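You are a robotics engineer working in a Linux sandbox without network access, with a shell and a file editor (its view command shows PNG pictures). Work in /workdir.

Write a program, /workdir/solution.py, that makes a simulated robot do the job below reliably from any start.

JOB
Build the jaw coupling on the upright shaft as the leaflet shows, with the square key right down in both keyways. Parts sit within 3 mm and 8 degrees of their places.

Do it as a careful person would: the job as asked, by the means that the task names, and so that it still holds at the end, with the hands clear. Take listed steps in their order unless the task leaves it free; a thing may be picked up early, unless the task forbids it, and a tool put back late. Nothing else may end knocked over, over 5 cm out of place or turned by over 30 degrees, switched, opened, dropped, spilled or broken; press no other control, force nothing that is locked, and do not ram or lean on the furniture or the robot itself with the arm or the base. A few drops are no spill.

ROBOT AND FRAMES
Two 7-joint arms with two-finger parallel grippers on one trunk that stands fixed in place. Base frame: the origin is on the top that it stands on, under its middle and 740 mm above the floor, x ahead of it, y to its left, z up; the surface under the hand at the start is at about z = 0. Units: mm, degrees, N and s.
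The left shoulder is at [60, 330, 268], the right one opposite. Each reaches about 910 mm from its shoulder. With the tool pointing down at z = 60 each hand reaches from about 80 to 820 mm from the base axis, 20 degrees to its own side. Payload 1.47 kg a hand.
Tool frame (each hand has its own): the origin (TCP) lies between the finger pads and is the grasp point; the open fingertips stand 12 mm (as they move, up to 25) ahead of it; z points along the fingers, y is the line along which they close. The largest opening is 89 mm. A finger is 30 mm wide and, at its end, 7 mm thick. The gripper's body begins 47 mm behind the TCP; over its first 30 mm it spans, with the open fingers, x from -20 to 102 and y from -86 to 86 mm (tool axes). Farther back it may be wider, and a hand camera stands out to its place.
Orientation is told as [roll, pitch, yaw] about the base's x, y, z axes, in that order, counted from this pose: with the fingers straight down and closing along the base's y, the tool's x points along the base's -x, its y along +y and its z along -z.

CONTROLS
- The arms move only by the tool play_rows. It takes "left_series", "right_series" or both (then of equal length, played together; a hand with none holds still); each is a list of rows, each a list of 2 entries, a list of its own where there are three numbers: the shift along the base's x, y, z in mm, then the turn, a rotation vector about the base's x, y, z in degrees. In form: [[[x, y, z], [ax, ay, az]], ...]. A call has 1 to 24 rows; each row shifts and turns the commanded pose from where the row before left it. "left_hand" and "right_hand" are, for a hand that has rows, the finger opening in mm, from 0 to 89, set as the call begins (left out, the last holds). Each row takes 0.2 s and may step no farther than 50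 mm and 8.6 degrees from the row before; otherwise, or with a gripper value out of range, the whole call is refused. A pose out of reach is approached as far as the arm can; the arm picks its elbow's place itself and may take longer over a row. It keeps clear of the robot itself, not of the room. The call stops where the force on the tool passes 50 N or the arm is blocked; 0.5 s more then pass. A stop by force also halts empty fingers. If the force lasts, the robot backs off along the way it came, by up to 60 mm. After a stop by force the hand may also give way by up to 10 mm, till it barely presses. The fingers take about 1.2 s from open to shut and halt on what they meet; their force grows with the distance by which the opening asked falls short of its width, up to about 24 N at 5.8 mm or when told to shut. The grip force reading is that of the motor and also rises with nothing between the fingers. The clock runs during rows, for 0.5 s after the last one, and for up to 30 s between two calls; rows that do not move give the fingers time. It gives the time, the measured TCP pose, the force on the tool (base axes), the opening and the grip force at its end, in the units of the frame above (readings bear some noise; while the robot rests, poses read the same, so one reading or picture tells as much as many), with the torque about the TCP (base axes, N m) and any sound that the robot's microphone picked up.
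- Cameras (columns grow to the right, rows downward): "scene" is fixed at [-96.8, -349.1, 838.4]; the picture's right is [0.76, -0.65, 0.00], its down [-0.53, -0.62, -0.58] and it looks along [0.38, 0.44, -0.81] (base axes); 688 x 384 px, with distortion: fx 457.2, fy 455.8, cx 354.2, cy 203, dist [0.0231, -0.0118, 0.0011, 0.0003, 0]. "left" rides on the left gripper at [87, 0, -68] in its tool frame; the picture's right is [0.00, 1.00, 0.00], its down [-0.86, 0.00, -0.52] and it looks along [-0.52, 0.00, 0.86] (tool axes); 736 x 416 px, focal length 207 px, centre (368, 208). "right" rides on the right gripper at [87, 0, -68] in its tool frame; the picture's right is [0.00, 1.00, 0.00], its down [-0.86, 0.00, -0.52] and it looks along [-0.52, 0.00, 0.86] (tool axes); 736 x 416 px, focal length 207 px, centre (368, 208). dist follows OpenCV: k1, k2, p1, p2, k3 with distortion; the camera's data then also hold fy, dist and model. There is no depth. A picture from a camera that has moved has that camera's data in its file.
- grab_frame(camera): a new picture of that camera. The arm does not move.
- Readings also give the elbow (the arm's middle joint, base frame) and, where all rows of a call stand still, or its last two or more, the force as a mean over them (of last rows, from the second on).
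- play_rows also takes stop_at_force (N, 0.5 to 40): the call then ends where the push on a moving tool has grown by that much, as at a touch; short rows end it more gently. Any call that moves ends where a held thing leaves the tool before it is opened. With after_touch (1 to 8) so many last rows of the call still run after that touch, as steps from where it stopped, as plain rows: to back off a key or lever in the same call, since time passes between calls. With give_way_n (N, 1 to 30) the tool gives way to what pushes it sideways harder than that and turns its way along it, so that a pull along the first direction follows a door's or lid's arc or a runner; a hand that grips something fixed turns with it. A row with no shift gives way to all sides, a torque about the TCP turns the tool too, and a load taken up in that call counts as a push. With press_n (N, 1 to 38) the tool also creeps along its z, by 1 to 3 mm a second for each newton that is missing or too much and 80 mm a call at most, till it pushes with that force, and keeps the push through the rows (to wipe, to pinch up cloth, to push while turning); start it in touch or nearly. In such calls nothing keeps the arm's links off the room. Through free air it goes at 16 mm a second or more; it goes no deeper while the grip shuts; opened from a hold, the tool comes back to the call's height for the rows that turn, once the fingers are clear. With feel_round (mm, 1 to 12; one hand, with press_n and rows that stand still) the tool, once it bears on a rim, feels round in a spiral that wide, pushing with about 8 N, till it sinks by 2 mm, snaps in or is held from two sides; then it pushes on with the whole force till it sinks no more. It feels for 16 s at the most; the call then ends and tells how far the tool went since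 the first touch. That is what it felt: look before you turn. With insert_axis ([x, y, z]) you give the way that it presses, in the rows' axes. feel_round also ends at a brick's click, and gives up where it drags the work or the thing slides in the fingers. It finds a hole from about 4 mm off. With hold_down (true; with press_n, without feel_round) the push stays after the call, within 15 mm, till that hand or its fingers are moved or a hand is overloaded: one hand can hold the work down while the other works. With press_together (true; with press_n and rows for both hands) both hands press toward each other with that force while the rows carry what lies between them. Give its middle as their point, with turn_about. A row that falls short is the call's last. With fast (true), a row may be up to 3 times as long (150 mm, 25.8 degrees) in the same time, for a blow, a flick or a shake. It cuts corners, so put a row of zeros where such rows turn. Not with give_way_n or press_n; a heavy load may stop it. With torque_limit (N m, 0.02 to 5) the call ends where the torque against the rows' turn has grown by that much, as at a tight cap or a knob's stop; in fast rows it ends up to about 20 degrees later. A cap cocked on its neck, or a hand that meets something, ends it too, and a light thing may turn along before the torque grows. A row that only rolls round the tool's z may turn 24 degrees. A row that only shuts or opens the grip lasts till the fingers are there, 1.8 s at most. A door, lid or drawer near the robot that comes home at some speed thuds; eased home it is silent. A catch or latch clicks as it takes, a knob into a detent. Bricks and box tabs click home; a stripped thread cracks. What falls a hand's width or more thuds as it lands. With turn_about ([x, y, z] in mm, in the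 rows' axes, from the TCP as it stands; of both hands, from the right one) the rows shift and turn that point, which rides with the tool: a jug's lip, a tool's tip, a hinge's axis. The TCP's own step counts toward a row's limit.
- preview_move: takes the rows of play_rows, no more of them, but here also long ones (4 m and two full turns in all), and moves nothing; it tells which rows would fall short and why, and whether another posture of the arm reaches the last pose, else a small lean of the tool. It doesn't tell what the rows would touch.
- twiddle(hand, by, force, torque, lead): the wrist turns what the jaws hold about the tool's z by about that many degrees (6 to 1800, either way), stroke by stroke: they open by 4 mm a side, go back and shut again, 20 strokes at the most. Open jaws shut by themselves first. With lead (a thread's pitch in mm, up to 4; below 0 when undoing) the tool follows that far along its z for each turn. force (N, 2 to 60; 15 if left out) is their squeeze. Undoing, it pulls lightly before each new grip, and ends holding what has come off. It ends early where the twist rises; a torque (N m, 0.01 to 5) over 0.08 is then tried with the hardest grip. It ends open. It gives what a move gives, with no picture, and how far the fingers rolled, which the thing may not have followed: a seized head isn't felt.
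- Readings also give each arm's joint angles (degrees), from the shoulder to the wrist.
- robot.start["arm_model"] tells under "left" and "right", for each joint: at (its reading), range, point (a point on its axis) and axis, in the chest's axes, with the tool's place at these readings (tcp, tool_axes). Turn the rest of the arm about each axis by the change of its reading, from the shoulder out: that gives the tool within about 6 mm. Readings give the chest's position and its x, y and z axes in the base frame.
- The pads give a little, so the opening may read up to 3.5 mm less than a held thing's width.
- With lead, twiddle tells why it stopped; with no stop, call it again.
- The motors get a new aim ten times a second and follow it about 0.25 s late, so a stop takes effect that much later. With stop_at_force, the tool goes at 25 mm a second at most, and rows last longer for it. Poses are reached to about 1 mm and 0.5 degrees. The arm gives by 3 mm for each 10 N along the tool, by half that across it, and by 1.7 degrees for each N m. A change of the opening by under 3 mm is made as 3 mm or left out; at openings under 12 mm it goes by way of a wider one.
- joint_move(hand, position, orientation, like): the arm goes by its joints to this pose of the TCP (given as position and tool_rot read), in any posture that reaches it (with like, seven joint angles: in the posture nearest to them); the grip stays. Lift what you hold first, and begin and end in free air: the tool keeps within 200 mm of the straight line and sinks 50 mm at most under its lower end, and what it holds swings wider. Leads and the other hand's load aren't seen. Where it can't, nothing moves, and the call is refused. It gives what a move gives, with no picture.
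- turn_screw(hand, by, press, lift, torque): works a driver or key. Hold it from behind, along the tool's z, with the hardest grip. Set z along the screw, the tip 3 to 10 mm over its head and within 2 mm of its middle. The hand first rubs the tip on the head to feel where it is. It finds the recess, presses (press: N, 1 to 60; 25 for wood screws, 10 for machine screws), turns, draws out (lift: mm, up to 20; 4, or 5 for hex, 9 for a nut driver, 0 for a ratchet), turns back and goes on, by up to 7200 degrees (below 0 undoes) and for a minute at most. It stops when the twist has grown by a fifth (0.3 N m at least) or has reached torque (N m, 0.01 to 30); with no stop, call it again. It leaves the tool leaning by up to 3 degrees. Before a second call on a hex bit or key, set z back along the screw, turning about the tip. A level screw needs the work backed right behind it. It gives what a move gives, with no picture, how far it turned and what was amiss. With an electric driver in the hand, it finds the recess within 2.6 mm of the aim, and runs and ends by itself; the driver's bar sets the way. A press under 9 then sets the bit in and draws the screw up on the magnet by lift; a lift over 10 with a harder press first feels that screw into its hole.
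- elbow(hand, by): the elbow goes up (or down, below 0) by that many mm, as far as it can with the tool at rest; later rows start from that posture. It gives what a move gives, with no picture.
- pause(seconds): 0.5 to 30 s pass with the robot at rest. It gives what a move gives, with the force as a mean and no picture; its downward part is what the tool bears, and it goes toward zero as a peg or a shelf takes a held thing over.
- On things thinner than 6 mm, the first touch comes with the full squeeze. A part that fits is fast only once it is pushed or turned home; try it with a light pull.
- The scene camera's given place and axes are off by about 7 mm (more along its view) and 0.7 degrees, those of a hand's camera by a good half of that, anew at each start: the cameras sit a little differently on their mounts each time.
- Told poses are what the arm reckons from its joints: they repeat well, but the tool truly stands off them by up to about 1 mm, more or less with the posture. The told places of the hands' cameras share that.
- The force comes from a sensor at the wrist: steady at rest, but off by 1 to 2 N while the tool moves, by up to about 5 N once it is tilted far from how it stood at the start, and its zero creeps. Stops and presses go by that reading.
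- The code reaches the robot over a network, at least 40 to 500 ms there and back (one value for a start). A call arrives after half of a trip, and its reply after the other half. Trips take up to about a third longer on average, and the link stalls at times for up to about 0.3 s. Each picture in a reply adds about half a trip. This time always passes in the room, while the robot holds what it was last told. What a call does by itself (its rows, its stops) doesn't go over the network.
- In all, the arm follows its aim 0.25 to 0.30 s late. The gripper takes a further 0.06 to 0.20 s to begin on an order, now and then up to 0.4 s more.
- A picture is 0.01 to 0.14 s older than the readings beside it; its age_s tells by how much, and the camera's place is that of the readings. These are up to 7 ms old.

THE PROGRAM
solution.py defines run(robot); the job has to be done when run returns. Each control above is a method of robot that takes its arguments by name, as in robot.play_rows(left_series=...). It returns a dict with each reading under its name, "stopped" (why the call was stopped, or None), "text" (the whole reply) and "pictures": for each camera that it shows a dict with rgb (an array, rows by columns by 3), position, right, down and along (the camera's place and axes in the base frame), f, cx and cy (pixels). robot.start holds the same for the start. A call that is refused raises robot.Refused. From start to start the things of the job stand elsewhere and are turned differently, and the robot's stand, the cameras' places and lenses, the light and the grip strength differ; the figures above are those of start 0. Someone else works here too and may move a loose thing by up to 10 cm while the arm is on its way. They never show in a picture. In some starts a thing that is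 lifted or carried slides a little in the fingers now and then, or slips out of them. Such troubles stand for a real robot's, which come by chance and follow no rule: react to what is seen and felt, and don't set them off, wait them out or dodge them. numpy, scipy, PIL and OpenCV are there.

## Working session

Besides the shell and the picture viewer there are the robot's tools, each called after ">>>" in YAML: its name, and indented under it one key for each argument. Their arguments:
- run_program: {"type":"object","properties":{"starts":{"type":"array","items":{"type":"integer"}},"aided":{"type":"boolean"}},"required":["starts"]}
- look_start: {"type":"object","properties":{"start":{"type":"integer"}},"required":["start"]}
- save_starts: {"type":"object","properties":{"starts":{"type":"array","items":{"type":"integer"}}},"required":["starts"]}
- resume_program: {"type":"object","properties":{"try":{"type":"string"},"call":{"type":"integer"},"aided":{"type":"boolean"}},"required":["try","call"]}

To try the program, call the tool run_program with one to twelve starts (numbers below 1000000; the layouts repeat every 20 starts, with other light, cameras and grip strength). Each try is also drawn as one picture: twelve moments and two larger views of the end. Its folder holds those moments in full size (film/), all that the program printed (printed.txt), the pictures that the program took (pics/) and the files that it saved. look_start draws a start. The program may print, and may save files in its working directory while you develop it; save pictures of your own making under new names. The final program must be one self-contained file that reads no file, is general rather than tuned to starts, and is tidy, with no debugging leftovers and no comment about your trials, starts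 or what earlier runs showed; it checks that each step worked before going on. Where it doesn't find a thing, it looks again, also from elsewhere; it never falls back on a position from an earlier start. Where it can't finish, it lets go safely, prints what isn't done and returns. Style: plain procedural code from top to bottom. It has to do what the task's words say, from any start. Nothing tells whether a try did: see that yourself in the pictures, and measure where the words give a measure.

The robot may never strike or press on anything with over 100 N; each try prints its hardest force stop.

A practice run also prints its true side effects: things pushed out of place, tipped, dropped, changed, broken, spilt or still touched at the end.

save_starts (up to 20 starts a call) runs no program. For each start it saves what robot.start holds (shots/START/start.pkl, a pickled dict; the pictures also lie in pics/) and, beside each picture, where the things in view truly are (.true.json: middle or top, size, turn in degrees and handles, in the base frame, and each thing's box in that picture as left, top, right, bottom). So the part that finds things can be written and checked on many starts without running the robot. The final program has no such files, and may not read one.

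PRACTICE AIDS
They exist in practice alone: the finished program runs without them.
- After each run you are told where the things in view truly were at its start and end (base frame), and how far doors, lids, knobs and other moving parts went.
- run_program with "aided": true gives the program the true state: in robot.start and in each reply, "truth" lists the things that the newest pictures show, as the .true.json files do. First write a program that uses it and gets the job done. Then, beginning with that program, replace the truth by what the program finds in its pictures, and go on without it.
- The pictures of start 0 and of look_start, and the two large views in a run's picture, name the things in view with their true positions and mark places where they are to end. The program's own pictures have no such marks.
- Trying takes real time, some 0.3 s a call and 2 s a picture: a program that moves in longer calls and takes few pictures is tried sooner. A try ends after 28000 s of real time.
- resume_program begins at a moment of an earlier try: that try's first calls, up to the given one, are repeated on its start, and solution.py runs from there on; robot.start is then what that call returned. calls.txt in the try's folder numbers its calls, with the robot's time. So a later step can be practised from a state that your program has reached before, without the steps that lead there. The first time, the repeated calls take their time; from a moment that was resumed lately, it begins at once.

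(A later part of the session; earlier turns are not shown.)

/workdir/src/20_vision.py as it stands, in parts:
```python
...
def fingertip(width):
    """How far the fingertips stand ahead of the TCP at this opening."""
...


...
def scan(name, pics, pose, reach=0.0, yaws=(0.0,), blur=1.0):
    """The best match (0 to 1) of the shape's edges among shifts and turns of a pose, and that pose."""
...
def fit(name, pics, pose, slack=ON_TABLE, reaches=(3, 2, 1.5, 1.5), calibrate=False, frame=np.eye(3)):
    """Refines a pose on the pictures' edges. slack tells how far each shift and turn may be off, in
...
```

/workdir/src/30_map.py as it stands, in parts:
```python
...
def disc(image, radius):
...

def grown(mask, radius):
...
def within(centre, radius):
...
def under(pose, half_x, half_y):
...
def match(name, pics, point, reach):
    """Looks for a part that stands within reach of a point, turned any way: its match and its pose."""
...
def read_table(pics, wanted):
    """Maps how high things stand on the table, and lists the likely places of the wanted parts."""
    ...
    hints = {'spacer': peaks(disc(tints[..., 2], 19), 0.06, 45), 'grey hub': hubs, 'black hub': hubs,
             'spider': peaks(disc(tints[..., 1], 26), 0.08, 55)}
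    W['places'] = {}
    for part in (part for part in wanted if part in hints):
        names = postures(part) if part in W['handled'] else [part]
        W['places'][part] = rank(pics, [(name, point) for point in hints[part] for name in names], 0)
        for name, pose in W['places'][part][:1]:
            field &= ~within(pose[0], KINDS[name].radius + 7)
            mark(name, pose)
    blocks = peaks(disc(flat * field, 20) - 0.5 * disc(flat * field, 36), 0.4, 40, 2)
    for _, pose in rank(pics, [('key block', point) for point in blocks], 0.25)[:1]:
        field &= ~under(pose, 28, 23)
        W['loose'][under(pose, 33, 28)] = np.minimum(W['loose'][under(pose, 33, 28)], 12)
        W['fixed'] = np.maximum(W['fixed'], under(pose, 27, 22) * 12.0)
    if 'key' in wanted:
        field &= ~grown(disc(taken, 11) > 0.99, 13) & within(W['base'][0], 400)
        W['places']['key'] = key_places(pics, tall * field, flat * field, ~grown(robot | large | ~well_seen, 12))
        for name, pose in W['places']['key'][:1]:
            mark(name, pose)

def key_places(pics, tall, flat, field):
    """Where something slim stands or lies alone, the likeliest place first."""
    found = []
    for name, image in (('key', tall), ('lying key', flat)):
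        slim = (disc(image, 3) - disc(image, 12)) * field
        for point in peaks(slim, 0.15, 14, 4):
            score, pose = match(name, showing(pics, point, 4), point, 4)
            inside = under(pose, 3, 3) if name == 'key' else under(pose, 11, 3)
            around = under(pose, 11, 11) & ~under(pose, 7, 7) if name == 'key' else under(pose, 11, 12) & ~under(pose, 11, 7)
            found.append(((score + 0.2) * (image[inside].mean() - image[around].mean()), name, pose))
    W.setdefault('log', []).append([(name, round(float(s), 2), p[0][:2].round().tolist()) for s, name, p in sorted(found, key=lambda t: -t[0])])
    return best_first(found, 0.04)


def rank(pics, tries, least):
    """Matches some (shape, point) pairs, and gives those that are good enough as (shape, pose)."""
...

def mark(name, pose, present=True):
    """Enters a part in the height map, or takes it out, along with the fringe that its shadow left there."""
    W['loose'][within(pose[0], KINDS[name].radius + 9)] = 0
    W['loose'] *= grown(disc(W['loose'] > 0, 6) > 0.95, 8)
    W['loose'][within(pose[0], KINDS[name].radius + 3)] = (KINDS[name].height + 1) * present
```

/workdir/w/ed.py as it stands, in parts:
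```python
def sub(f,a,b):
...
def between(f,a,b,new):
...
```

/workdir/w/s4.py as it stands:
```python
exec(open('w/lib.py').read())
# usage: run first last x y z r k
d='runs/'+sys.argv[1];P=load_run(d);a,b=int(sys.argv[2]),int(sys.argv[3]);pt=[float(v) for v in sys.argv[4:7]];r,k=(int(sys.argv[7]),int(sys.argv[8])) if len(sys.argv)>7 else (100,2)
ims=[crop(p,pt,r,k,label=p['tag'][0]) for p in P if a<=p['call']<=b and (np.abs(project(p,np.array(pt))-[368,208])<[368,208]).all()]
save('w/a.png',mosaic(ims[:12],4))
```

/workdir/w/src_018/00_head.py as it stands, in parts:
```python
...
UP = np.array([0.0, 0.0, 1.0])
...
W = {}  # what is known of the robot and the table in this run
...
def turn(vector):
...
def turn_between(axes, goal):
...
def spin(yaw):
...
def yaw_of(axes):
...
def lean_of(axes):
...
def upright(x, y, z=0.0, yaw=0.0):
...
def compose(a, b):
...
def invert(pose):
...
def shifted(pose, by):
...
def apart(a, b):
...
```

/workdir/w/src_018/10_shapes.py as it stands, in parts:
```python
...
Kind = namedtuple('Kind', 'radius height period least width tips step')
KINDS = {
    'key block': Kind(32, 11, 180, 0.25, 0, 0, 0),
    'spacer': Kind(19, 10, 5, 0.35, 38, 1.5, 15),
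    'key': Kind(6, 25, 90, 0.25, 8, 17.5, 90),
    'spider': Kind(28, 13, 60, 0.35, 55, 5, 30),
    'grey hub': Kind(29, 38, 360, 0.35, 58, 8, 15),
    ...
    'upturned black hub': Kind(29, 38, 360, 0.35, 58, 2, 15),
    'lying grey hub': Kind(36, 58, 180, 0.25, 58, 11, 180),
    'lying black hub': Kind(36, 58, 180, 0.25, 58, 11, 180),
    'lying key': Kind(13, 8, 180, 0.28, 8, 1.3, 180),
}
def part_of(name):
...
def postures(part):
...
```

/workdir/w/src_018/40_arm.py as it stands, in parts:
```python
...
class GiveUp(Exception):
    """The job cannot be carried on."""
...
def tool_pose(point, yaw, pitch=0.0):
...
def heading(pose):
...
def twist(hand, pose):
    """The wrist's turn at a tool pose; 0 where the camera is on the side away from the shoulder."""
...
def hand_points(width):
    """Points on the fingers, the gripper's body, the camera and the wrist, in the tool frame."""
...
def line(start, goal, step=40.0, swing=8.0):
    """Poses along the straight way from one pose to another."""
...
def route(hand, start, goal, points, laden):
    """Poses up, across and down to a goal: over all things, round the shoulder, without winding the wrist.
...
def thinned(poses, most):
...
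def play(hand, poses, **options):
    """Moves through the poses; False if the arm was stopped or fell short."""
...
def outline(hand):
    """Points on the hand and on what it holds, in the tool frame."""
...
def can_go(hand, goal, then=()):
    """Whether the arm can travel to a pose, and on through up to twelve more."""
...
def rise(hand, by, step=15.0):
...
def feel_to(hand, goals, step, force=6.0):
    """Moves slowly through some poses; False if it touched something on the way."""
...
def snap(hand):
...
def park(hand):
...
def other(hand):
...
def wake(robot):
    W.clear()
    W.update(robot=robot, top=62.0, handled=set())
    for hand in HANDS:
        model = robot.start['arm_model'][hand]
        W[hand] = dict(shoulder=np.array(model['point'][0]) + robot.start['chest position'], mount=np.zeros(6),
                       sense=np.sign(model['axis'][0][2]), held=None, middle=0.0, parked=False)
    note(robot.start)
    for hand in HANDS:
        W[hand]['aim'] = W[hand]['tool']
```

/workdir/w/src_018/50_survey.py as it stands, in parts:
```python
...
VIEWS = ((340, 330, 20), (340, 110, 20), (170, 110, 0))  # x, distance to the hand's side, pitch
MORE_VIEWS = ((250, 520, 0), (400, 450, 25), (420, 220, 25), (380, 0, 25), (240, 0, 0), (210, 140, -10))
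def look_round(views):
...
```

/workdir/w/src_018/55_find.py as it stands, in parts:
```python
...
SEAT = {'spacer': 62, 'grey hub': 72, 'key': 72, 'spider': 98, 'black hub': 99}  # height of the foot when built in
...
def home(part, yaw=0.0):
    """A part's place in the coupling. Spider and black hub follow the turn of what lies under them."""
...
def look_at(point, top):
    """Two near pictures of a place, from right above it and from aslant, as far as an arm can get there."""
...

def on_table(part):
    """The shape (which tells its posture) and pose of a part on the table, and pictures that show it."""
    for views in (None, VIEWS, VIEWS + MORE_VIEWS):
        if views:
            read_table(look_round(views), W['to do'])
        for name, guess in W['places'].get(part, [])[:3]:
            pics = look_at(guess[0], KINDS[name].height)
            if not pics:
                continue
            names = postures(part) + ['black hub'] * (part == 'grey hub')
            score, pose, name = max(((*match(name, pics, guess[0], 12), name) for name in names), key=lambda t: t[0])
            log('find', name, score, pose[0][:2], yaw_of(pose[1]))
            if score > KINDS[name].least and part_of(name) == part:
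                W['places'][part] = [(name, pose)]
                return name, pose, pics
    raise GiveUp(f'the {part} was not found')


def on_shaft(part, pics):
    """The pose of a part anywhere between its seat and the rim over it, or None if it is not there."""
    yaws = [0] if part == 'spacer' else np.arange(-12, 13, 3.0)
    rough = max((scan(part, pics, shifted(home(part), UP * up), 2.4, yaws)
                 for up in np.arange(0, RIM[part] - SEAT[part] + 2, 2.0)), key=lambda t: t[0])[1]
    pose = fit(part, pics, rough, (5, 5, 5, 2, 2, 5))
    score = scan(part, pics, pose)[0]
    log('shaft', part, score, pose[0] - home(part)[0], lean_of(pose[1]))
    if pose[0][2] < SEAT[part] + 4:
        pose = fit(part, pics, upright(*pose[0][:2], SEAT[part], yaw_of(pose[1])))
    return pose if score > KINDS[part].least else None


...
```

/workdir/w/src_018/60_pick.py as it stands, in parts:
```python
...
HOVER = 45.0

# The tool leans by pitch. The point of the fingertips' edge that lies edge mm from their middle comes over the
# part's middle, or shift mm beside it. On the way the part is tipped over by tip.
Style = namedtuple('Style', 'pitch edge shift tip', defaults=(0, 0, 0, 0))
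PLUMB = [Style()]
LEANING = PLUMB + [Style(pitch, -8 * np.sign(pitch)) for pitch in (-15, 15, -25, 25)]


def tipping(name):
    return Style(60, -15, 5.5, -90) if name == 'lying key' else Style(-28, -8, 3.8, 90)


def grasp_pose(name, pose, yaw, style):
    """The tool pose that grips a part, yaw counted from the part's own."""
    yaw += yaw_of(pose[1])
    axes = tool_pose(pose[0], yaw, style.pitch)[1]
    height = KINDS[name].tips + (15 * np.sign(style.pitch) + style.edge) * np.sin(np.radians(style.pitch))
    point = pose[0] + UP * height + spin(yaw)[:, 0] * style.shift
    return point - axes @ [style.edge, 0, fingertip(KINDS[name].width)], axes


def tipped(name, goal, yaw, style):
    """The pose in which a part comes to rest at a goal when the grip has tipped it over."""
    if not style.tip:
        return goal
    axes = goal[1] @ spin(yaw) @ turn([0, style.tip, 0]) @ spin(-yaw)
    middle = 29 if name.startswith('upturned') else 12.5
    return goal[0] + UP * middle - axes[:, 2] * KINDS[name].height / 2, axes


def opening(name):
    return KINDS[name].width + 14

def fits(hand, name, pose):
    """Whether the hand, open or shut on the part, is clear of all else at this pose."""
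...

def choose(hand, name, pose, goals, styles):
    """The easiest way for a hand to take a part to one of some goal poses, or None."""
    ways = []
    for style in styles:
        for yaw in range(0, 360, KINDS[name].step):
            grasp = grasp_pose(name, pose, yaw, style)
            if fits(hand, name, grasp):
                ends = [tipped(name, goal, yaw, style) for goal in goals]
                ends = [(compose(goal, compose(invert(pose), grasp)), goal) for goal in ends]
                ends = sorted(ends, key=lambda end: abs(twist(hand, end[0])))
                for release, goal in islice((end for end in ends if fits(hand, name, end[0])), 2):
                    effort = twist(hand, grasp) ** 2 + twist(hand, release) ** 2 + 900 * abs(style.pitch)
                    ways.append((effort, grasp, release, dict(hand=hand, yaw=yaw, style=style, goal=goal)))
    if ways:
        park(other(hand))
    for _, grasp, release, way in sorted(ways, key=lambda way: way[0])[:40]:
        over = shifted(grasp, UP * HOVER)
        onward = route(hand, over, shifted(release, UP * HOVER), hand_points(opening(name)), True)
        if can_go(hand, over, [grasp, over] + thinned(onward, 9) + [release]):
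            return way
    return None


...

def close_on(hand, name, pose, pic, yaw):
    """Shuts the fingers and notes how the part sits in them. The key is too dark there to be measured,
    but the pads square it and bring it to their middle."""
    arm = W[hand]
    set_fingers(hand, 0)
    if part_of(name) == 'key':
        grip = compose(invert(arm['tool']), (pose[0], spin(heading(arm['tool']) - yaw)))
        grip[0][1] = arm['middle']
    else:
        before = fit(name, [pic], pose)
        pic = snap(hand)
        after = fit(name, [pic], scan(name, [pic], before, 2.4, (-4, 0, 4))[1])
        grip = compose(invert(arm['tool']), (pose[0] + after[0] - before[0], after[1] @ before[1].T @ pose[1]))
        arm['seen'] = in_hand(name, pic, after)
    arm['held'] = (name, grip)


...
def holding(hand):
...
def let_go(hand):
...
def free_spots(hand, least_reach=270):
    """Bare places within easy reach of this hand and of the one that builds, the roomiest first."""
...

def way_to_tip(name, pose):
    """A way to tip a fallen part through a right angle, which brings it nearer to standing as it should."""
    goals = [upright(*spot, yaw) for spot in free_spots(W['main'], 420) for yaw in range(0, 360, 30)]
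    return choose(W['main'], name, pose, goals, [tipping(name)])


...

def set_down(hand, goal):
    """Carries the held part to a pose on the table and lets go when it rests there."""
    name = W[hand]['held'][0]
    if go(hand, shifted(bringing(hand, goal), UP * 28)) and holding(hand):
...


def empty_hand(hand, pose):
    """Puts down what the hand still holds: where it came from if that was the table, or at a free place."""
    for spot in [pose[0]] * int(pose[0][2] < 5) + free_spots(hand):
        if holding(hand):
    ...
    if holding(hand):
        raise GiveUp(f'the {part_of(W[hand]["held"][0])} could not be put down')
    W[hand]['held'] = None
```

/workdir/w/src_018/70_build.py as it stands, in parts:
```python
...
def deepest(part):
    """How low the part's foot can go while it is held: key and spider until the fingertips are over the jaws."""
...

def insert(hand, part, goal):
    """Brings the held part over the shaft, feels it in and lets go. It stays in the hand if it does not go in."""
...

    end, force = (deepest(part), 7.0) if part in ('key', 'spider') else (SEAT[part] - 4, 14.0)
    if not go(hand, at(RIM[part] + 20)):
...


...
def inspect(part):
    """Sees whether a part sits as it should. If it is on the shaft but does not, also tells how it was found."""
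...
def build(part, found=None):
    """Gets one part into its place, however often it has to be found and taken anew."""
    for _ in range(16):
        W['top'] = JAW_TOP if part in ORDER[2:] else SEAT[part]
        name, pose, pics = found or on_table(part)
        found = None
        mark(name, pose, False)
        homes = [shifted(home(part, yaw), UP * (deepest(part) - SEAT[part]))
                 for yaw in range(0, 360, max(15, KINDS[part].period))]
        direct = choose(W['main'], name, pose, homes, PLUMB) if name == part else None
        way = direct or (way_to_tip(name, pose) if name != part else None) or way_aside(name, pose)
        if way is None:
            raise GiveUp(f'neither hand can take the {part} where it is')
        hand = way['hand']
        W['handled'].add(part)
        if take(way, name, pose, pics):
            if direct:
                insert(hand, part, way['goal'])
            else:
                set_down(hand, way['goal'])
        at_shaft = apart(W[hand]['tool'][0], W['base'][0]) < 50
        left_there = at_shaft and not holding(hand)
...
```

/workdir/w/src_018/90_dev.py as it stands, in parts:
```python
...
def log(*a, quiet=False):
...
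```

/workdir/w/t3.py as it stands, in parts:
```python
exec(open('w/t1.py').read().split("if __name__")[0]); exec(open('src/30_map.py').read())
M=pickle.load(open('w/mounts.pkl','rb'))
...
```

View /workdir/w/a.png

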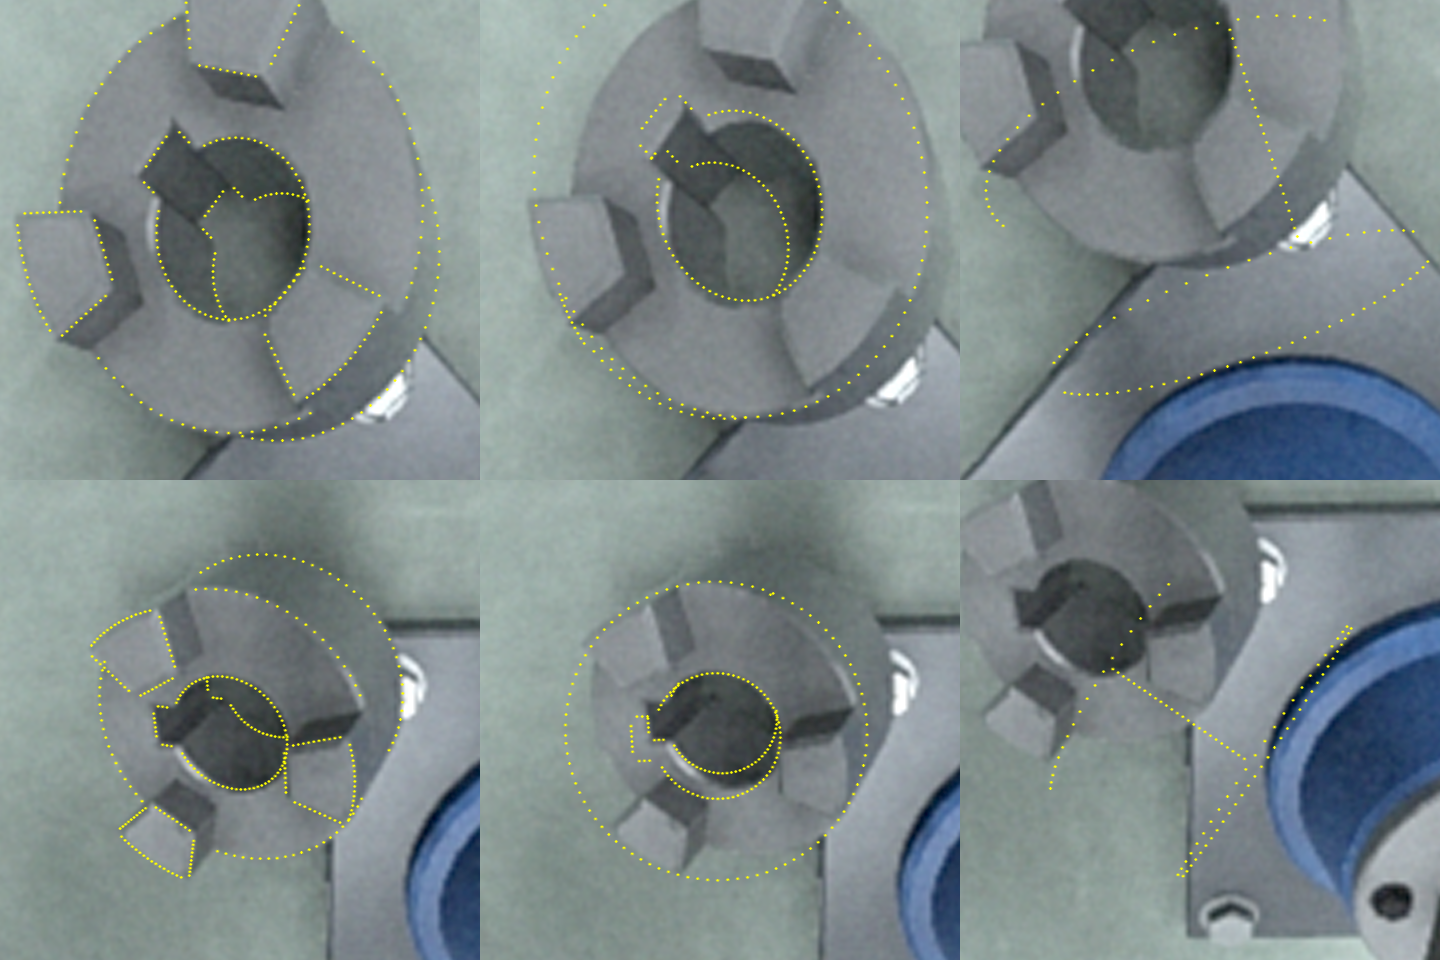

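```bash
cd /workdir && python3 - <<'E'
exec(open('/workdir/w/ed.py').read())
sub('10_shapes.py',"'key': Kind(6, 25, 90, 0.25,","'key': Kind(6, 25, 90, 0.3,")
sub('10_shapes.py',"'lying grey hub': Kind(36, 58, 180, 0.25,","'lying grey hub': Kind(36, 58, 180, 0.33,")
sub('10_shapes.py',"'lying black hub': Kind(36, 58, 180, 0.25,","'lying black hub': Kind(36, 58, 180, 0.33,")
sub('10_shapes.py',"'lying key': Kind(13, 8, 180, 0.28,","'lying key': Kind(13, 8, 180, 0.38,")
between('55_find.py','def on_table','def on_shaft','''def best(tries):
    return max(tries, key=lambda t: t[0])


def match_fallen(name, pics, point):
    """Looks for a part that leans on something or lies on top of it near a point: its match and its pose."""
    kind = KINDS[name]
    yaws = np.arange(0, 120 if kind.period == 360 else kind.period, 24)
    tries, found = [], []
    for tilt in (0, 12, 24, 38, 55):
        for way in range(0, 360, 45 if tilt else 360):
            axes = turn(spin(way)[:, 0] * tilt)
            foot = np.r_[point[:2] - axes[:2, 2] * kind.height / 2, kind.radius * np.sin(np.radians(tilt))]
            tries += [scan(name, pics, (foot + UP * floor, axes), 18, yaws, 2.0) for floor in (0, 12)]
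    for _, pose in sorted(tries, key=lambda t: -t[0])[:5]:
        pose = fit(name, pics, pose, [20] * 6, (4, 3, 3))
        pose = fit(name, pics, scan(name, pics, pose, 1.2, np.arange(0, kind.period, 5.0))[1], [20] * 6)
        found.append((scan(name, pics, pose)[0] * (pose[0][2] > -3), pose))
    return best(found)


def recognise(part, pics, point):
    """The shape and pose of a part that the pictures show near a point, or None."""
    names = postures(part) + ['black hub'] * (part == 'grey hub')
    score, pose, name = best((*match(name, pics, point, 12), name) for name in names)
    log('find', name, score, pose[0][:2], yaw_of(pose[1]))
    free = fit(name, pics, pose, [20] * 6)
    askew = lean_of(free[1]) > 6 or abs(free[0][2]) > 5
    if score > 0.08 and (score < KINDS[name].least or askew and name != 'key'):
        tries = [(*match_fallen(name, pics, point), name) for name in names if name != 'key']
        score, pose, name = best([(score, pose, name)] + [(score - 0.05, pose, name) for score, pose, name in tries])
        log('fallen', name, score, pose[0], lean_of(pose[1]))
    return (name, pose) if score > KINDS[name].least and part_of(name) == part else None


def glimpse(part, pics, point):
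    """Where the pictures seem to show a part in the wider neighbourhood of a point, or None."""
    score, pose = best(scan(name, pics, upright(*point[:2], floor), 70, np.arange(0, min(KINDS[name].period, 180), 15),
                            1.5 if part == 'key' else 3.0) for name in postures(part) for floor in (0, 12))
    log('glimpse', part, score, pose[0])
    return pose[0] * [1, 1, 0] if score > 0.1 and apart(pose[0], point) > 10 else None


def on_table(part):
    """The shape (which tells its posture) and pose of a part on the table, and pictures that show it."""
    for views in (None, VIEWS, VIEWS + MORE_VIEWS):
        if views:
            read_table(look_round(views), W['to do'])
        for name, (point, _) in W['places'].get(part, [])[:5 if views else 1]:
            for _ in range(2):
                pics = [] if point is None else look_at(point, KINDS[name].height)
                found = pics and recognise(part, pics, point)
                if found:
                    W['places'][part] = [found]
                    return *found, pics
                point = glimpse(part, pics, point) if pics else None
    raise GiveUp(f'the {part} was not found')


''')
between('60_pick.py','# The tool leans by pitch','def tipped','''# The tool leans by pitch. The point of the fingertips' edge that lies edge mm from their middle comes over the
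# part's middle, or shift mm beside it, and lift mm higher than usual. On the way the part is tipped over by tip.
Style = namedtuple('Style', 'pitch edge lift shift tip', defaults=(0, 0, 0, 0, 0))


def raised(style):
    """How much higher than usual a style grips, so that the fingertips' lowest corner stays off the table."""
    return style.lift + (15 * np.sign(style.pitch) + style.edge) * np.sin(np.radians(style.pitch))


STYLES = [Style(pitch, edge, lift) for pitch in (0, -10, 10, -18, 18, -27, 27) for edge in (0, -8, 8, -12, 12) for lift in (0, 3.5)]
STYLES = sorted((style for style in STYLES if raised(style) < 4.8),
                key=lambda style: abs(style.pitch) + style.edge ** 2 / 6 + 6 * style.lift)


def tipping(name):
    if name == 'lying key':
        return [Style(pitch, -15, 0, 5.5, -90) for pitch in (60, 52)]
    return [Style(pitch, -8, 0, 3.8, 90) for pitch in (-28, -36)]


def grasp_pose(name, pose, yaw, style):
    """The tool pose that grips a part, yaw counted from the part's own."""
    yaw += yaw_of(pose[1])
    axes = tool_pose(pose[0], yaw, style.pitch)[1]
    middle = pose[0] + pose[1][:, 2] * (KINDS[name].tips + 4)
    point = middle + UP * (raised(style) - 4) + spin(yaw)[:, 0] * style.shift
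    return point - axes @ [style.edge, 0, fingertip(KINDS[name].width)], axes


''')
between('60_pick.py','def choose','def close_on','''def has_failed(grasp):
    return any(np.linalg.norm(grasp[0] - failed[0]) < 3 and np.linalg.norm(turn_between(grasp[1], failed[1])) < 20
               for failed in W['failed'])


def choose(hand, name, pose, goals, style):
    """The easiest way for a hand to take a part in some style to one of some goal poses, or None."""
    ways = []
    for yaw in range(0, 360, KINDS[name].step):
        grasp = grasp_pose(name, pose, yaw, style)
        askew = np.degrees(abs(grasp[1][:, 1] @ pose[1][:, 2]))
        if askew < 12 and fits(hand, name, grasp) and not has_failed(grasp):
            ends = [tipped(name, goal, yaw, style) for goal in goals]
            ends = [(compose(goal, compose(invert(pose), grasp)), goal) for goal in ends]
            ends = sorted(ends, key=lambda end: abs(twist(hand, end[0])))
            ends = list(islice((end for end in ends if fits(hand, name, end[0])), 4))
            if ends:
                ways.append((np.linalg.norm([twist(hand, grasp), twist(hand, ends[0][0]), 15 * askew]), yaw, grasp, ends))
    if ways:
        park(other(hand))
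    for _, yaw, grasp, ends in sorted(ways, key=lambda way: way[0])[:12]:
        over = shifted(grasp, UP * HOVER)
        if can_go(hand, over, [grasp]):
            for release, goal in ends:
                onward = route(hand, over, shifted(release, UP * HOVER), hand_points(opening(name)), True)
                if can_go(hand, over, [grasp, over] + thinned(onward, 9) + [release]):
                    return dict(hand=hand, yaw=yaw, style=style, goal=goal)
    return None


def take(way, name, pose, pics):
    """Picks a part up; False if it is no longer there or is not gripped as it should be."""
    hand = way['hand']
    pics = [pic for pic in pics if pic['hand'] == hand]

    def grasp(over=0.0):
        return shifted(grasp_pose(name, pose, way['yaw'], way['style']), UP * over)

    def look_again():
        pics.append(snap(hand))
        score, seen = scan(name, pics[-1:], pose, 3.6)
        log('again', score, seen[0] - pose[0], quiet=score > KINDS[name].least * 1.3 and apart(seen[0], pose[0]) < 2)
        if score < 0.6 * KINDS[name].least:
            return None
        if apart(seen[0], pose[0]) > 2.5:
            del pics[:-1]
        return fit(name, pics, seen)

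    W['failed'].append(grasp())
    pose = look_again() if go(hand, grasp(HOVER), opening(name)) else None
    if pose is None:
        return False
    arrived = feel_to(hand, [grasp(HOVER - 5), grasp(6)], 4.0) and feel_to(hand, [grasp()], 1.5)
    pose = look_again() if arrived else None
    if pose is not None:
        close_on(hand, name, pose, pics[-1], way['yaw'])
        log('took', hand[0], name, tuple(way['style'])[:3], W[hand]['width'], W[hand]['held'][1][0])
        if holding(hand):
            W['failed'].pop()
        else:
            let_go(hand)
    rise(hand, 12, 4.0)
    rise(hand, HOVER - 12)
    return holding(hand)


''')
sub('60_pick.py',"(pose[0], spin(heading(arm['tool']) - yaw)))","(pose[0], spin(heading(arm['tool']) - yaw - yaw_of(pose[1])) @ pose[1]))")
between('60_pick.py','def way_to_tip','def set_down','''def first_way(name, pose, goals, styles):
    """The first of some styles in which a hand can take a part to one of its goals."""
    ways = (choose(hand, name, pose, goals[hand], style) for style in styles for hand in goals)
    return next((way for way in ways if way), None)


def way_to_tip(name, pose):
    """A way to tip a fallen part through a right angle, which brings it nearer to standing as it should."""
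    goals = [upright(*spot, yaw) for spot in free_spots(W['main'], 420) for yaw in range(0, 360, 30)]
    return first_way(name, pose, {W['main']: goals}, tipping(name))


def way_aside(name, pose):
    """A way to move a part to a free place at which the building hand can take it well."""
    def handy(goal):
        grasps = [grasp_pose(name, goal, yaw, tipping(name)[0]) for yaw in (0, 180)]
        return any(abs(twist(W['main'], grasp)) < 35 and fits(W['main'], name, grasp) for grasp in grasps)

    fallen = name != part_of(name)
    foot = KINDS[name].radius * np.sin(np.radians(lean_of(pose[1])))
    goals = {}
    for hand in (W['main'], other(W['main'])):
        spots = [spot for spot in free_spots(hand, 420 if fallen else 270) if apart(spot, pose[0]) > 20 or fallen]
        goals[hand] = [(spot + UP * foot, spin(yaw - yaw_of(pose[1])) @ pose[1]) for spot in spots[:6 if fallen else 3]
                       for yaw in range(0, 360, 30) if not fallen or handy(upright(*spot, yaw))]
    return first_way(name, pose, goals, STYLES)


''')
sub('60_pick.py',"""could not be put down')
    W[hand]['held'] = None
""","""could not be put down')
    if W[hand]['held']:
        part = part_of(W[hand]['held'][0])
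        W['places'][part] = [(part, upright(*compose(W[hand]['tool'], W[hand]['held'][1])[0][:2]))]
        W[hand]['held'] = None
        rise(hand, 30)
""")
sub('60_pick.py','''    """Puts down what the hand still holds: where it came from if that was the table, or at a free place."""''',
'''    """Puts down what the hand still holds: where it came from if that was the table, or at a free place.
    If it has lost the part, notes where."""''')
sub('60_pick.py',"[pose[0]] * int(pose[0][2] < 5)","[pose[0]] * int(pose[0][2] < 1)")
between('70_build.py',"        mark(name, pose, False)","        if way is None:","""        mark(name, pose, False)
        for neighbour in W['to do']:
            for place in W['places'].get(neighbour, [])[:1]:
                if neighbour != part and apart(place[1][0], pose[0]) > 20:
                    stamp(*place)
        homes = [shifted(home(part, yaw), UP * (deepest(part) - SEAT[part]))
                 for yaw in range(0, 360, max(15, KINDS[part].period))]
        flat = lean_of(pose[1]) < 1
        direct = choose(W['main'], name, pose, homes, Style()) if flat and name == part else None
        way = direct or (way_to_tip(name, pose) if flat and name != part else None) or way_aside(name, pose)
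""")
between('30_map.py','def mark',None,'''def stamp(name, pose):
    W['loose'] = np.maximum(W['loose'], within(pose[0], KINDS[name].radius + 3) * (KINDS[name].height + 1.0))


def wipe(name, pose):
    """Takes a part out of the height map, along with the fringe that its shadow left there."""
    W['loose'][within(pose[0] + pose[1][:, 2] * KINDS[name].height / 2, KINDS[name].radius + 9)] = 0
    W['loose'] *= grown(disc(W['loose'] > 0, 6) > 0.95, 8)


''')
sub('70_build.py',"mark(name, pose, False)","wipe(name, pose)")
s=open('/workdir/src/30_map.py').read().replace("            mark(name, pose)\n","            wipe(name, pose)\n            stamp(name, pose)\n");open('/workdir/src/30_map.py','w').write(s)
sub('40_arm.py',"handled=set())","handled=set(), failed=[])")
E
./build.sh 90_dev; python3 - <<'E'
exec(open('/workdir/w/lib.py').read())
print([tuple(s)[:3] for s in STYLES])
E
cat > src/x6.py <<'E'
_route = route
_go = go
DROPS = {}
def go(hand, goal, width=None):
    """test harness: let a carried part fall near the base"""
    import inspect
    held = W[hand]['held']
    if held and inspect.stack()[1].function == 'insert' and held[0] not in DROPS:
        rng = np.random.default_rng(int(abs(W['base'][0][0] * 1e4) % 1e6) + len(DROPS))
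        DROPS[held[0]] = 1
        if rng.random() < 0.6:
            poses = route(hand, W[hand]['aim'], goal, outline(hand), True)
            out = rng.uniform(45, 125)
            k = next((k for k, p in enumerate(poses) if apart(p[0], W['base'][0]) < out), 0)
            play(hand, poses[:k]) if k else None
            poses = [q for a, b in zip([W[hand]['aim']] + poses[k:k+1], poses[k:k+1]) for q in line(a, b, 11)]
            play(hand, poses, **{hand + '_hand': float(opening(held[0]) + 10)})
            log('!!', 'DROP', held[0], round(out), W[hand]['tool'][0] - W['base'][0])
            return False
    return _go(hand, goal, width)
E
```

```text
[(0, 0, 0), (-10, 0, 0), (10, 0, 0), (0, -8, 0), (0, 8, 0), (-18, 0, 0), (18, 0, 0), (-10, -8, 0), (-10, 8, 0), (10, -8, 0), (10, 8, 0), (0, 0, 3.5), (0, -12, 0), (0, 12, 0), (-18, 8, 0), (18, -8, 0), (0, -8, 3.5), (0, 8, 3.5), (-10, -12, 0), (-10, 12, 0), (10, -12, 0), (10, 12, 0), (-27, 8, 0), (27, -8, 0), (-10, 8, 3.5), (10, -8, 3.5), (-18, 12, 0), (18, -12, 0), (0, -12, 3.5), (0, 12, 3.5), (-27, 12, 0), (27, -12, 0), (-10, 12, 3.5), (10, -12, 3.5), (-18, 12, 3.5), (18, -12, 3.5)]
```

>>> run_program:
  starts: [97,101,117,107]

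```text
start 97: the program ran to its end; ended at 670 s after 431 calls; force stops 0; side effects: none; picture: runs/020_start97/film.png
truly, at the start (base frame, mm): brass spacer middle [265.0, 153.0, 5.0], turned 8.0 degrees; grey jaw hub middle [145.0, 88.0, 19.0], turned 56.0 degrees; square key middle [254.0, 12.0, 4.0], turned 102.0 degrees; red spider middle [449.0, -180.0, 7.0], turned -80.0 degrees; black jaw hub middle [321.0, -134.0, 19.0], turned -35.0 degrees; key block middle [405.0, 150.0, 6.0], turned -90.0 degrees; leaflet middle [706.0, 50.0, 133.0], turned -94.0 degrees
truly, at the end (base frame, mm): brass spacer middle [335.0, 0.0, 67.0], turned -18.0 degrees; grey jaw hub middle [335.0, 0.0, 91.0], turned -90.0 degrees; square key middle [323.0, 0.0, 85.0], turned 0.0 degrees; black jaw hub middle [335.0, 1.0, 118.0], turned -91.0 degrees; key block middle [405.0, 150.0, 6.0], turned -90.0 degrees
144 !! play_rows stopped in row 6 (right hand): the held  () (144,87,74) -> (185,69,78)
325 !! play_rows stopped in row 6 (right hand): the held  () (449,-180,71) -> (399,-103,90)
The coupling is built.

start 101: the program ran to its end; ended at 578 s after 397 calls; force stops 0; side effects: none; picture: runs/020_start101/film.png
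truly, at the start (base frame, mm): brass spacer middle [180.0, -374.0, 5.0], turned -7.0 degrees; grey jaw hub middle [135.0, -192.0, 19.0], turned -79.0 degrees; square key middle [235.0, -135.0, 13.0], turned 77.0 degrees; red spider middle [301.0, -395.0, 7.0], turned 140.0 degrees; black jaw hub middle [384.0, -581.0, 19.0], turned 82.0 degrees; key block middle [355.0, -100.0, 6.0], turned -90.0 degrees; leaflet middle [624.0, -336.0, 133.0], turned -91.0 degrees
truly, at the end (base frame, mm): grey jaw hub middle [285.0, -250.0, 91.0], turned -88.0 degrees; red spider middle [286.0, -250.0, 105.0], turned 152.0 degrees; black jaw hub middle [286.0, -250.0, 118.0], turned -87.0 degrees; leaflet middle [624.0, -336.0, 133.0], turned -91.0 degrees
162 !! play_rows stopped in row 7 (right hand): the held  () (136,-189,77) -> (241,-190,106)
324 !! play_rows stopped in row 10 (right hand): the held () (384,-581,82) -> (347,-454,88)
The coupling is built.

start 117: the program ran to its end; ended at 431 s after 311 calls; force stops 0; side effects: none; picture: runs/020_start117/film.png
truly, at the start (base frame, mm): brass spacer middle [265.0, 153.0, 5.0], turned 8.0 degrees; grey jaw hub middle [145.0, 88.0, 19.0], turned 56.0 degrees; square key middle [254.0, 12.0, 4.0], turned 102.0 degrees; red spider middle [449.0, -180.0, 7.0], turned -80.0 degrees; black jaw hub middle [321.0, -134.0, 19.0], turned -35.0 degrees; key block middle [405.0, 150.0, 6.0], turned -90.0 degrees; leaflet middle [706.0, 50.0, 133.0], turned -94.0 degrees
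truly, at the end (base frame, mm): brass spacer middle [335.0, 0.0, 67.0], turned -4.0 degrees; grey jaw hub middle [335.0, 0.0, 91.0], turned -89.0 degrees; red spider middle [335.0, 0.0, 105.0], turned -89.0 degrees; black jaw hub middle [336.0, 0.0, 118.0], turned -89.0 degrees; key block middle [405.0, 150.0, 6.0], turned -90.0 degrees
The coupling is built.

start 107: the program ran to its end; ended at 503 s after 375 calls; force stops 0; side effects: none; picture: runs/020_start107/film.png
truly, at the start (base frame, mm): brass spacer middle [127.0, -26.0, 5.0], turned -2.0 degrees; grey jaw hub middle [314.0, 104.0, 19.0], turned -23.0 degrees; square key middle [153.0, -85.0, 13.0], turned 67.0 degrees; red spider middle [256.0, -490.0, 7.0], turned -55.0 degrees; black jaw hub middle [79.0, -201.0, 19.0], turned 136.0 degrees; leaflet middle [489.0, -187.0, 133.0], turned -78.0 degrees; key block middle [305.0, -50.0, 6.0], turned -90.0 degrees
truly, at the end (base frame, mm): brass spacer middle [235.0, -200.0, 67.0], turned -50.0 degrees; grey jaw hub middle [235.0, -200.0, 91.0], turned -91.0 degrees; square key middle [223.0, -200.0, 85.0], turned -1.0 degrees; red spider middle [235.0, -201.0, 105.0], turned 29.0 degrees; black jaw hub middle [235.0, -201.0, 118.0], turned -91.0 degrees; leaflet middle [489.0, -187.0, 133.0], turned -78.0 degrees
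The coupling is built.
```

```bash
cd /workdir && cat > w/sum.sh <<'E'
#!/bin/bash
# compact summary of a batch's logs: only what is out of the ordinary
for d in runs/$1_start$2*; do echo "== ${d#runs/}"; grep -v " keyway \| over \| seated True" $d/log.txt | awk '
/ again /{ if ($3<0.3) print "  " $0; next}
/ shaft /{ if ($(NF-2)<0.4) print "  " $0; next}
/ press /{ if ($3!="10.0" || $4>1.5) print "  " $0; next}
/ grip /{ split($4,a,","); if ($3<0.35 || a[3]+0>1.5) print "  " $0; next}
/ find /{ if ($(NF-2)<0.42 || $0 ~ /lying|upturned/) print "  " $0; next}
/ took /{ if ($(NF-2)!="(0,0,0)" || $0 ~ /lying|upturned/) print "  " $0; next}
/ down /{ z=$3; if (!(z<63.5 || (z>71 && z<73.5) || (z>93 && z<95.6) || (z>98 && z<100) || (z>106.5 && z<108.1))) print "  " $0; next} {print "  " $0}' | cut -c1-110 | sed 's/play_rows stopped in/slip/; s/the held.*() //'; done
E
w/sum.sh 020
```

```text
== 020_start101
  78 took r spacer (-18,0,0) 37.7 (1.9,0.3,30)
  84 set spacer (0,0.3,1.1)
  159 took r grey hub (-10,0,0) 58.0 (1.8,1.0,32)
  162 !! slip row 7 (right hand): (136,-189,77) -> (241,-190,106)
  172 find upturned grey hub 0.14 (237,-198) -112.3
  172 fallen lying grey hub 0.27 (239,-192,34) 35.9
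  172 glimpse grey hub 0.16 (186,-188,0)
  241 down 96.1 (-0.2,-0.7,0.3) (0.4,-0.1)
  242 rub 0.60 95.1 (-2.5,-1.6,5.3) None
  324 !! slip row 10 (right hand): (384,-581,82) -> (347,-454,88)
  332 find upturned black hub 0.03 (345,-446) 86.2
  332 glimpse black hub 0.08 (316,-384,12)
  383 rub 0.60 98.7 (-1.2,-3.1,1.6) None
== 020_start107
  92 find grey hub 0.24 (315,104) -114.3
  92 fallen grey hub 0.24 (315,104,0) 0.00
  92 glimpse grey hub 0.12 (315,104,0)
  179 down 95.9 (-1.6,-1.5,3.8) (0.5,0)
  180 rub 0.60 95.4 (-3.0,-2.7,7.9) None
  225 down 106.1 (-0.1,-0.4,-0.1) (0.5,0.1)
  323 took r black hub (-18,0,0) 58.0 (5.8,0.4,41)
  329 set black hub (-0.1,0.3,0.2)
  358 grip 0.55 (0,0.8,2.9) (0,0,-1.9)
== 020_start117
  93 find lying grey hub 0.05 (160,98) 119.8
  93 glimpse grey hub 0.10 (212,156,0)
  123 down 85.7 (0.2,0.7,-2.8) (-1.3,0.6)
  124 down 85.0 (0.4,3.2,-4.1)
  141 find lying key 0.56 (254,11) 12.2
  141 fallen lying key 0.56 (254,11,0) 0.00
  153 took l lying key (-10,-8.0,0) 7.9 (-7.8,0.1,29)
  159 set lying key (0.3,0.1,0.1)
  169 find lying key 0.57 (491,53) 152.3
  169 fallen lying key 0.57 (491,53,0) 0.00
  180 took l lying key (60,-15,0) 7.9 (-13,0.1,30)
  186 set lying key (0,-0.2,1.1)
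  205 again 0.28 (-1.2,1.2,0)
  257 down 105.6 (0.2,0.1,0) (0,-0.1)
== 020_start97
  49 fallen spacer 0.42 (265,153,0) 0.00
  54 again 0.00 (2.4,3.6,0)
  61 find spacer 0.01 (264,165) 0.08
  61 glimpse spacer 0.05 (295,88,0)
  144 !! slip row 6 (right hand): (144,87,74) -> (185,69,78)
  152 find black hub 0.11 (171,82) 75.7
  152 fallen black hub 0.11 (171,82,0) 0.00
  152 glimpse grey hub 0.23 (149,77,0)
  197 find lying key 0.63 (254,13) 15.2
  197 fallen lying key 0.63 (254,13,0) 0.00
  215 find lying key 0.60 (254,13) 12.7
  215 fallen lying key 0.60 (254,13,0) 0.00
  221 again 0.29 (1.2,0,0)
  226 took r lying key (-10,-8.0,0) 8.1 (-6.3,-0.2,29)
  233 set lying key (0.2,-0.2,-0.2)
  243 find lying key 0.59 (490,-56) 30.5
  243 fallen lying key 0.59 (490,-56,0) 0.00
  254 took r lying key (60,-15,0) 8.1 (-13,-0.2,30)
  260 set lying key (0.2,0.3,0.9)
  325 !! slip row 6 (right hand): (449,-180,71) -> (399,-103,90)
  334 find spider 0.10 (396,-117) 21.9
  334 fallen spider 0.36 (384,-86,26) 65.8
  340 again 0.19 (1.2,-3.6,0)
  348 find spider 0.05 (381,-79) 15.0
  348 glimpse spider 0.21 (426,-142,0)
```

```bash
cd /workdir && grep -A8 "^92 find" runs/020_start107/log.txt; python3 w/s4.py 020_start107 85 93 315 104 19 130 2
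```

```text
92 find grey hub 0.24 (315,104) -114.3
92 fallen grey hub 0.24 (315,104,0) 0.00
92 glimpse grey hub 0.12 (315,104,0)
121 find grey hub 0.49 (277,55) -110.0
126 again 0.49 (0,0,0)
129 again 0.46 (0,0,0)
132 took r grey hub (0,0,0) 58.0 (-0.1,0.5,30)
137 grip 0.40 (0,-0.1,-0.1) (0,0,-0.2)
140 over (0.2,0.2,0.2)
```

View /workdir/w/a.png

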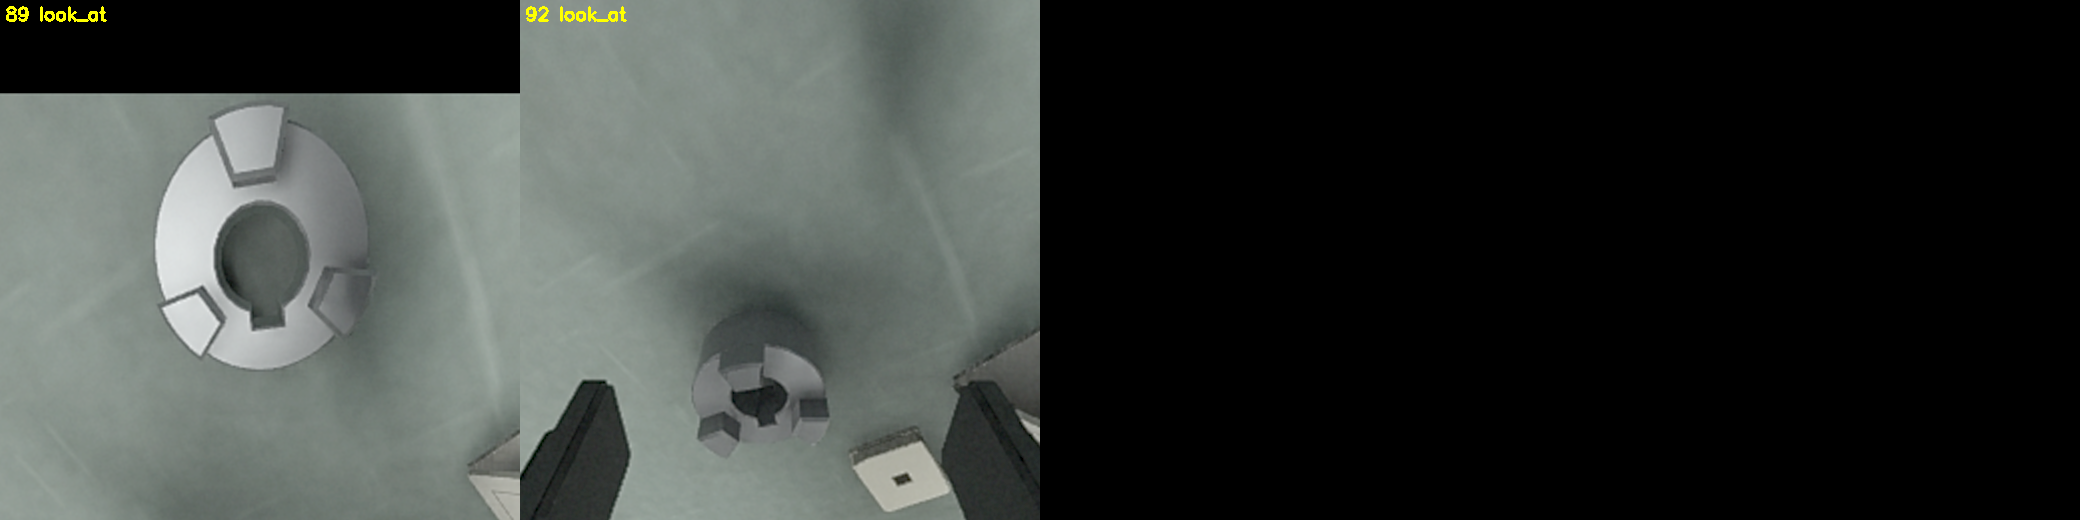

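```bash
cd /workdir && python3 - <<'E'
exec(open('/workdir/w/ed.py').read())
between('55_find.py','def on_table','def on_shaft','''def on_table(part, afresh):
    """The shape (which tells its posture) and pose of a part on the table, and pictures that show it.
    Unless asked to start afresh, it looks first where the part was last seen."""
    last_seen = W['places'][part][:1]
    for views in (None, VIEWS, VIEWS + MORE_VIEWS)[afresh:]:
        places = last_seen
        if views:
            read_table(look_round(views), W['to do'])
            places = W['places'][part][:5] + last_seen
        for name, (point, _) in places:
            for _ in range(2):
                pics = [] if point is None else look_at(point, KINDS[name].height)
                found = pics and recognise(part, pics, point)
                if found:
                    W['places'][part] = [found]
                    return *found, pics
                point = glimpse(part, pics, point) if pics else None
    raise GiveUp(f'the {part} was not found')


''')
sub('70_build.py',"""    for _ in range(16):
""","""    misses = 0
    for _ in range(20):
""")
sub('70_build.py',"found or on_table(part)","found or on_table(part, misses % 3 == 2)")
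sub('70_build.py',"""        if take(way, name, pose, pics):
            if direct:
                insert(hand, part, way['goal'])
            else:
                set_down(hand, way['goal'])
""","""        misses = 0 if take(way, name, pose, pics) else misses + 1
        if holding(hand):
            (insert if direct else set_down)(hand, way['goal'])
""")
sub('70_build.py',"def insert(hand, part, goal):","def insert(hand, goal):")
sub('70_build.py',"    end, force = (deepest(part), 7.0)","    part = W[hand]['held'][0]\n    end, force = (deepest(part), 7.0)")
sub('70_build.py',"for place in W['places'].get(neighbour, [])[:1]:","for place in W['places'][neighbour][:1]:")
between('30_map.py',"    for _, pose in rank(pics, [('key block'","def key_places","""    block = rank(pics, [('key block', point) for point in blocks], 0.3)[:1]
    for _, pose in block:
        field &= ~under(pose, 28, 23)
        W['loose'][under(pose, 33, 28)] = np.minimum(W['loose'][under(pose, 33, 28)], 12)
        W['fixed'] = np.maximum(W['fixed'], under(pose, 27, 22) * 12.0)
    if 'key' in wanted:
        field &= ~grown(disc(taken, 11) > 0.99, 13) & within(W['base'][0], 450)
        places = key_places(pics, tall * field, flat * field, ~grown(robot | large | ~well_seen, 12))
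        for name, pose in places[:1]:
            wipe(name, pose)
            stamp(name, pose)
        W['places']['key'] = places[:4] + [('lying key', pose) for _, pose in block]


""")
E
./build.sh 90_dev x6
```

```text
(no output)
```

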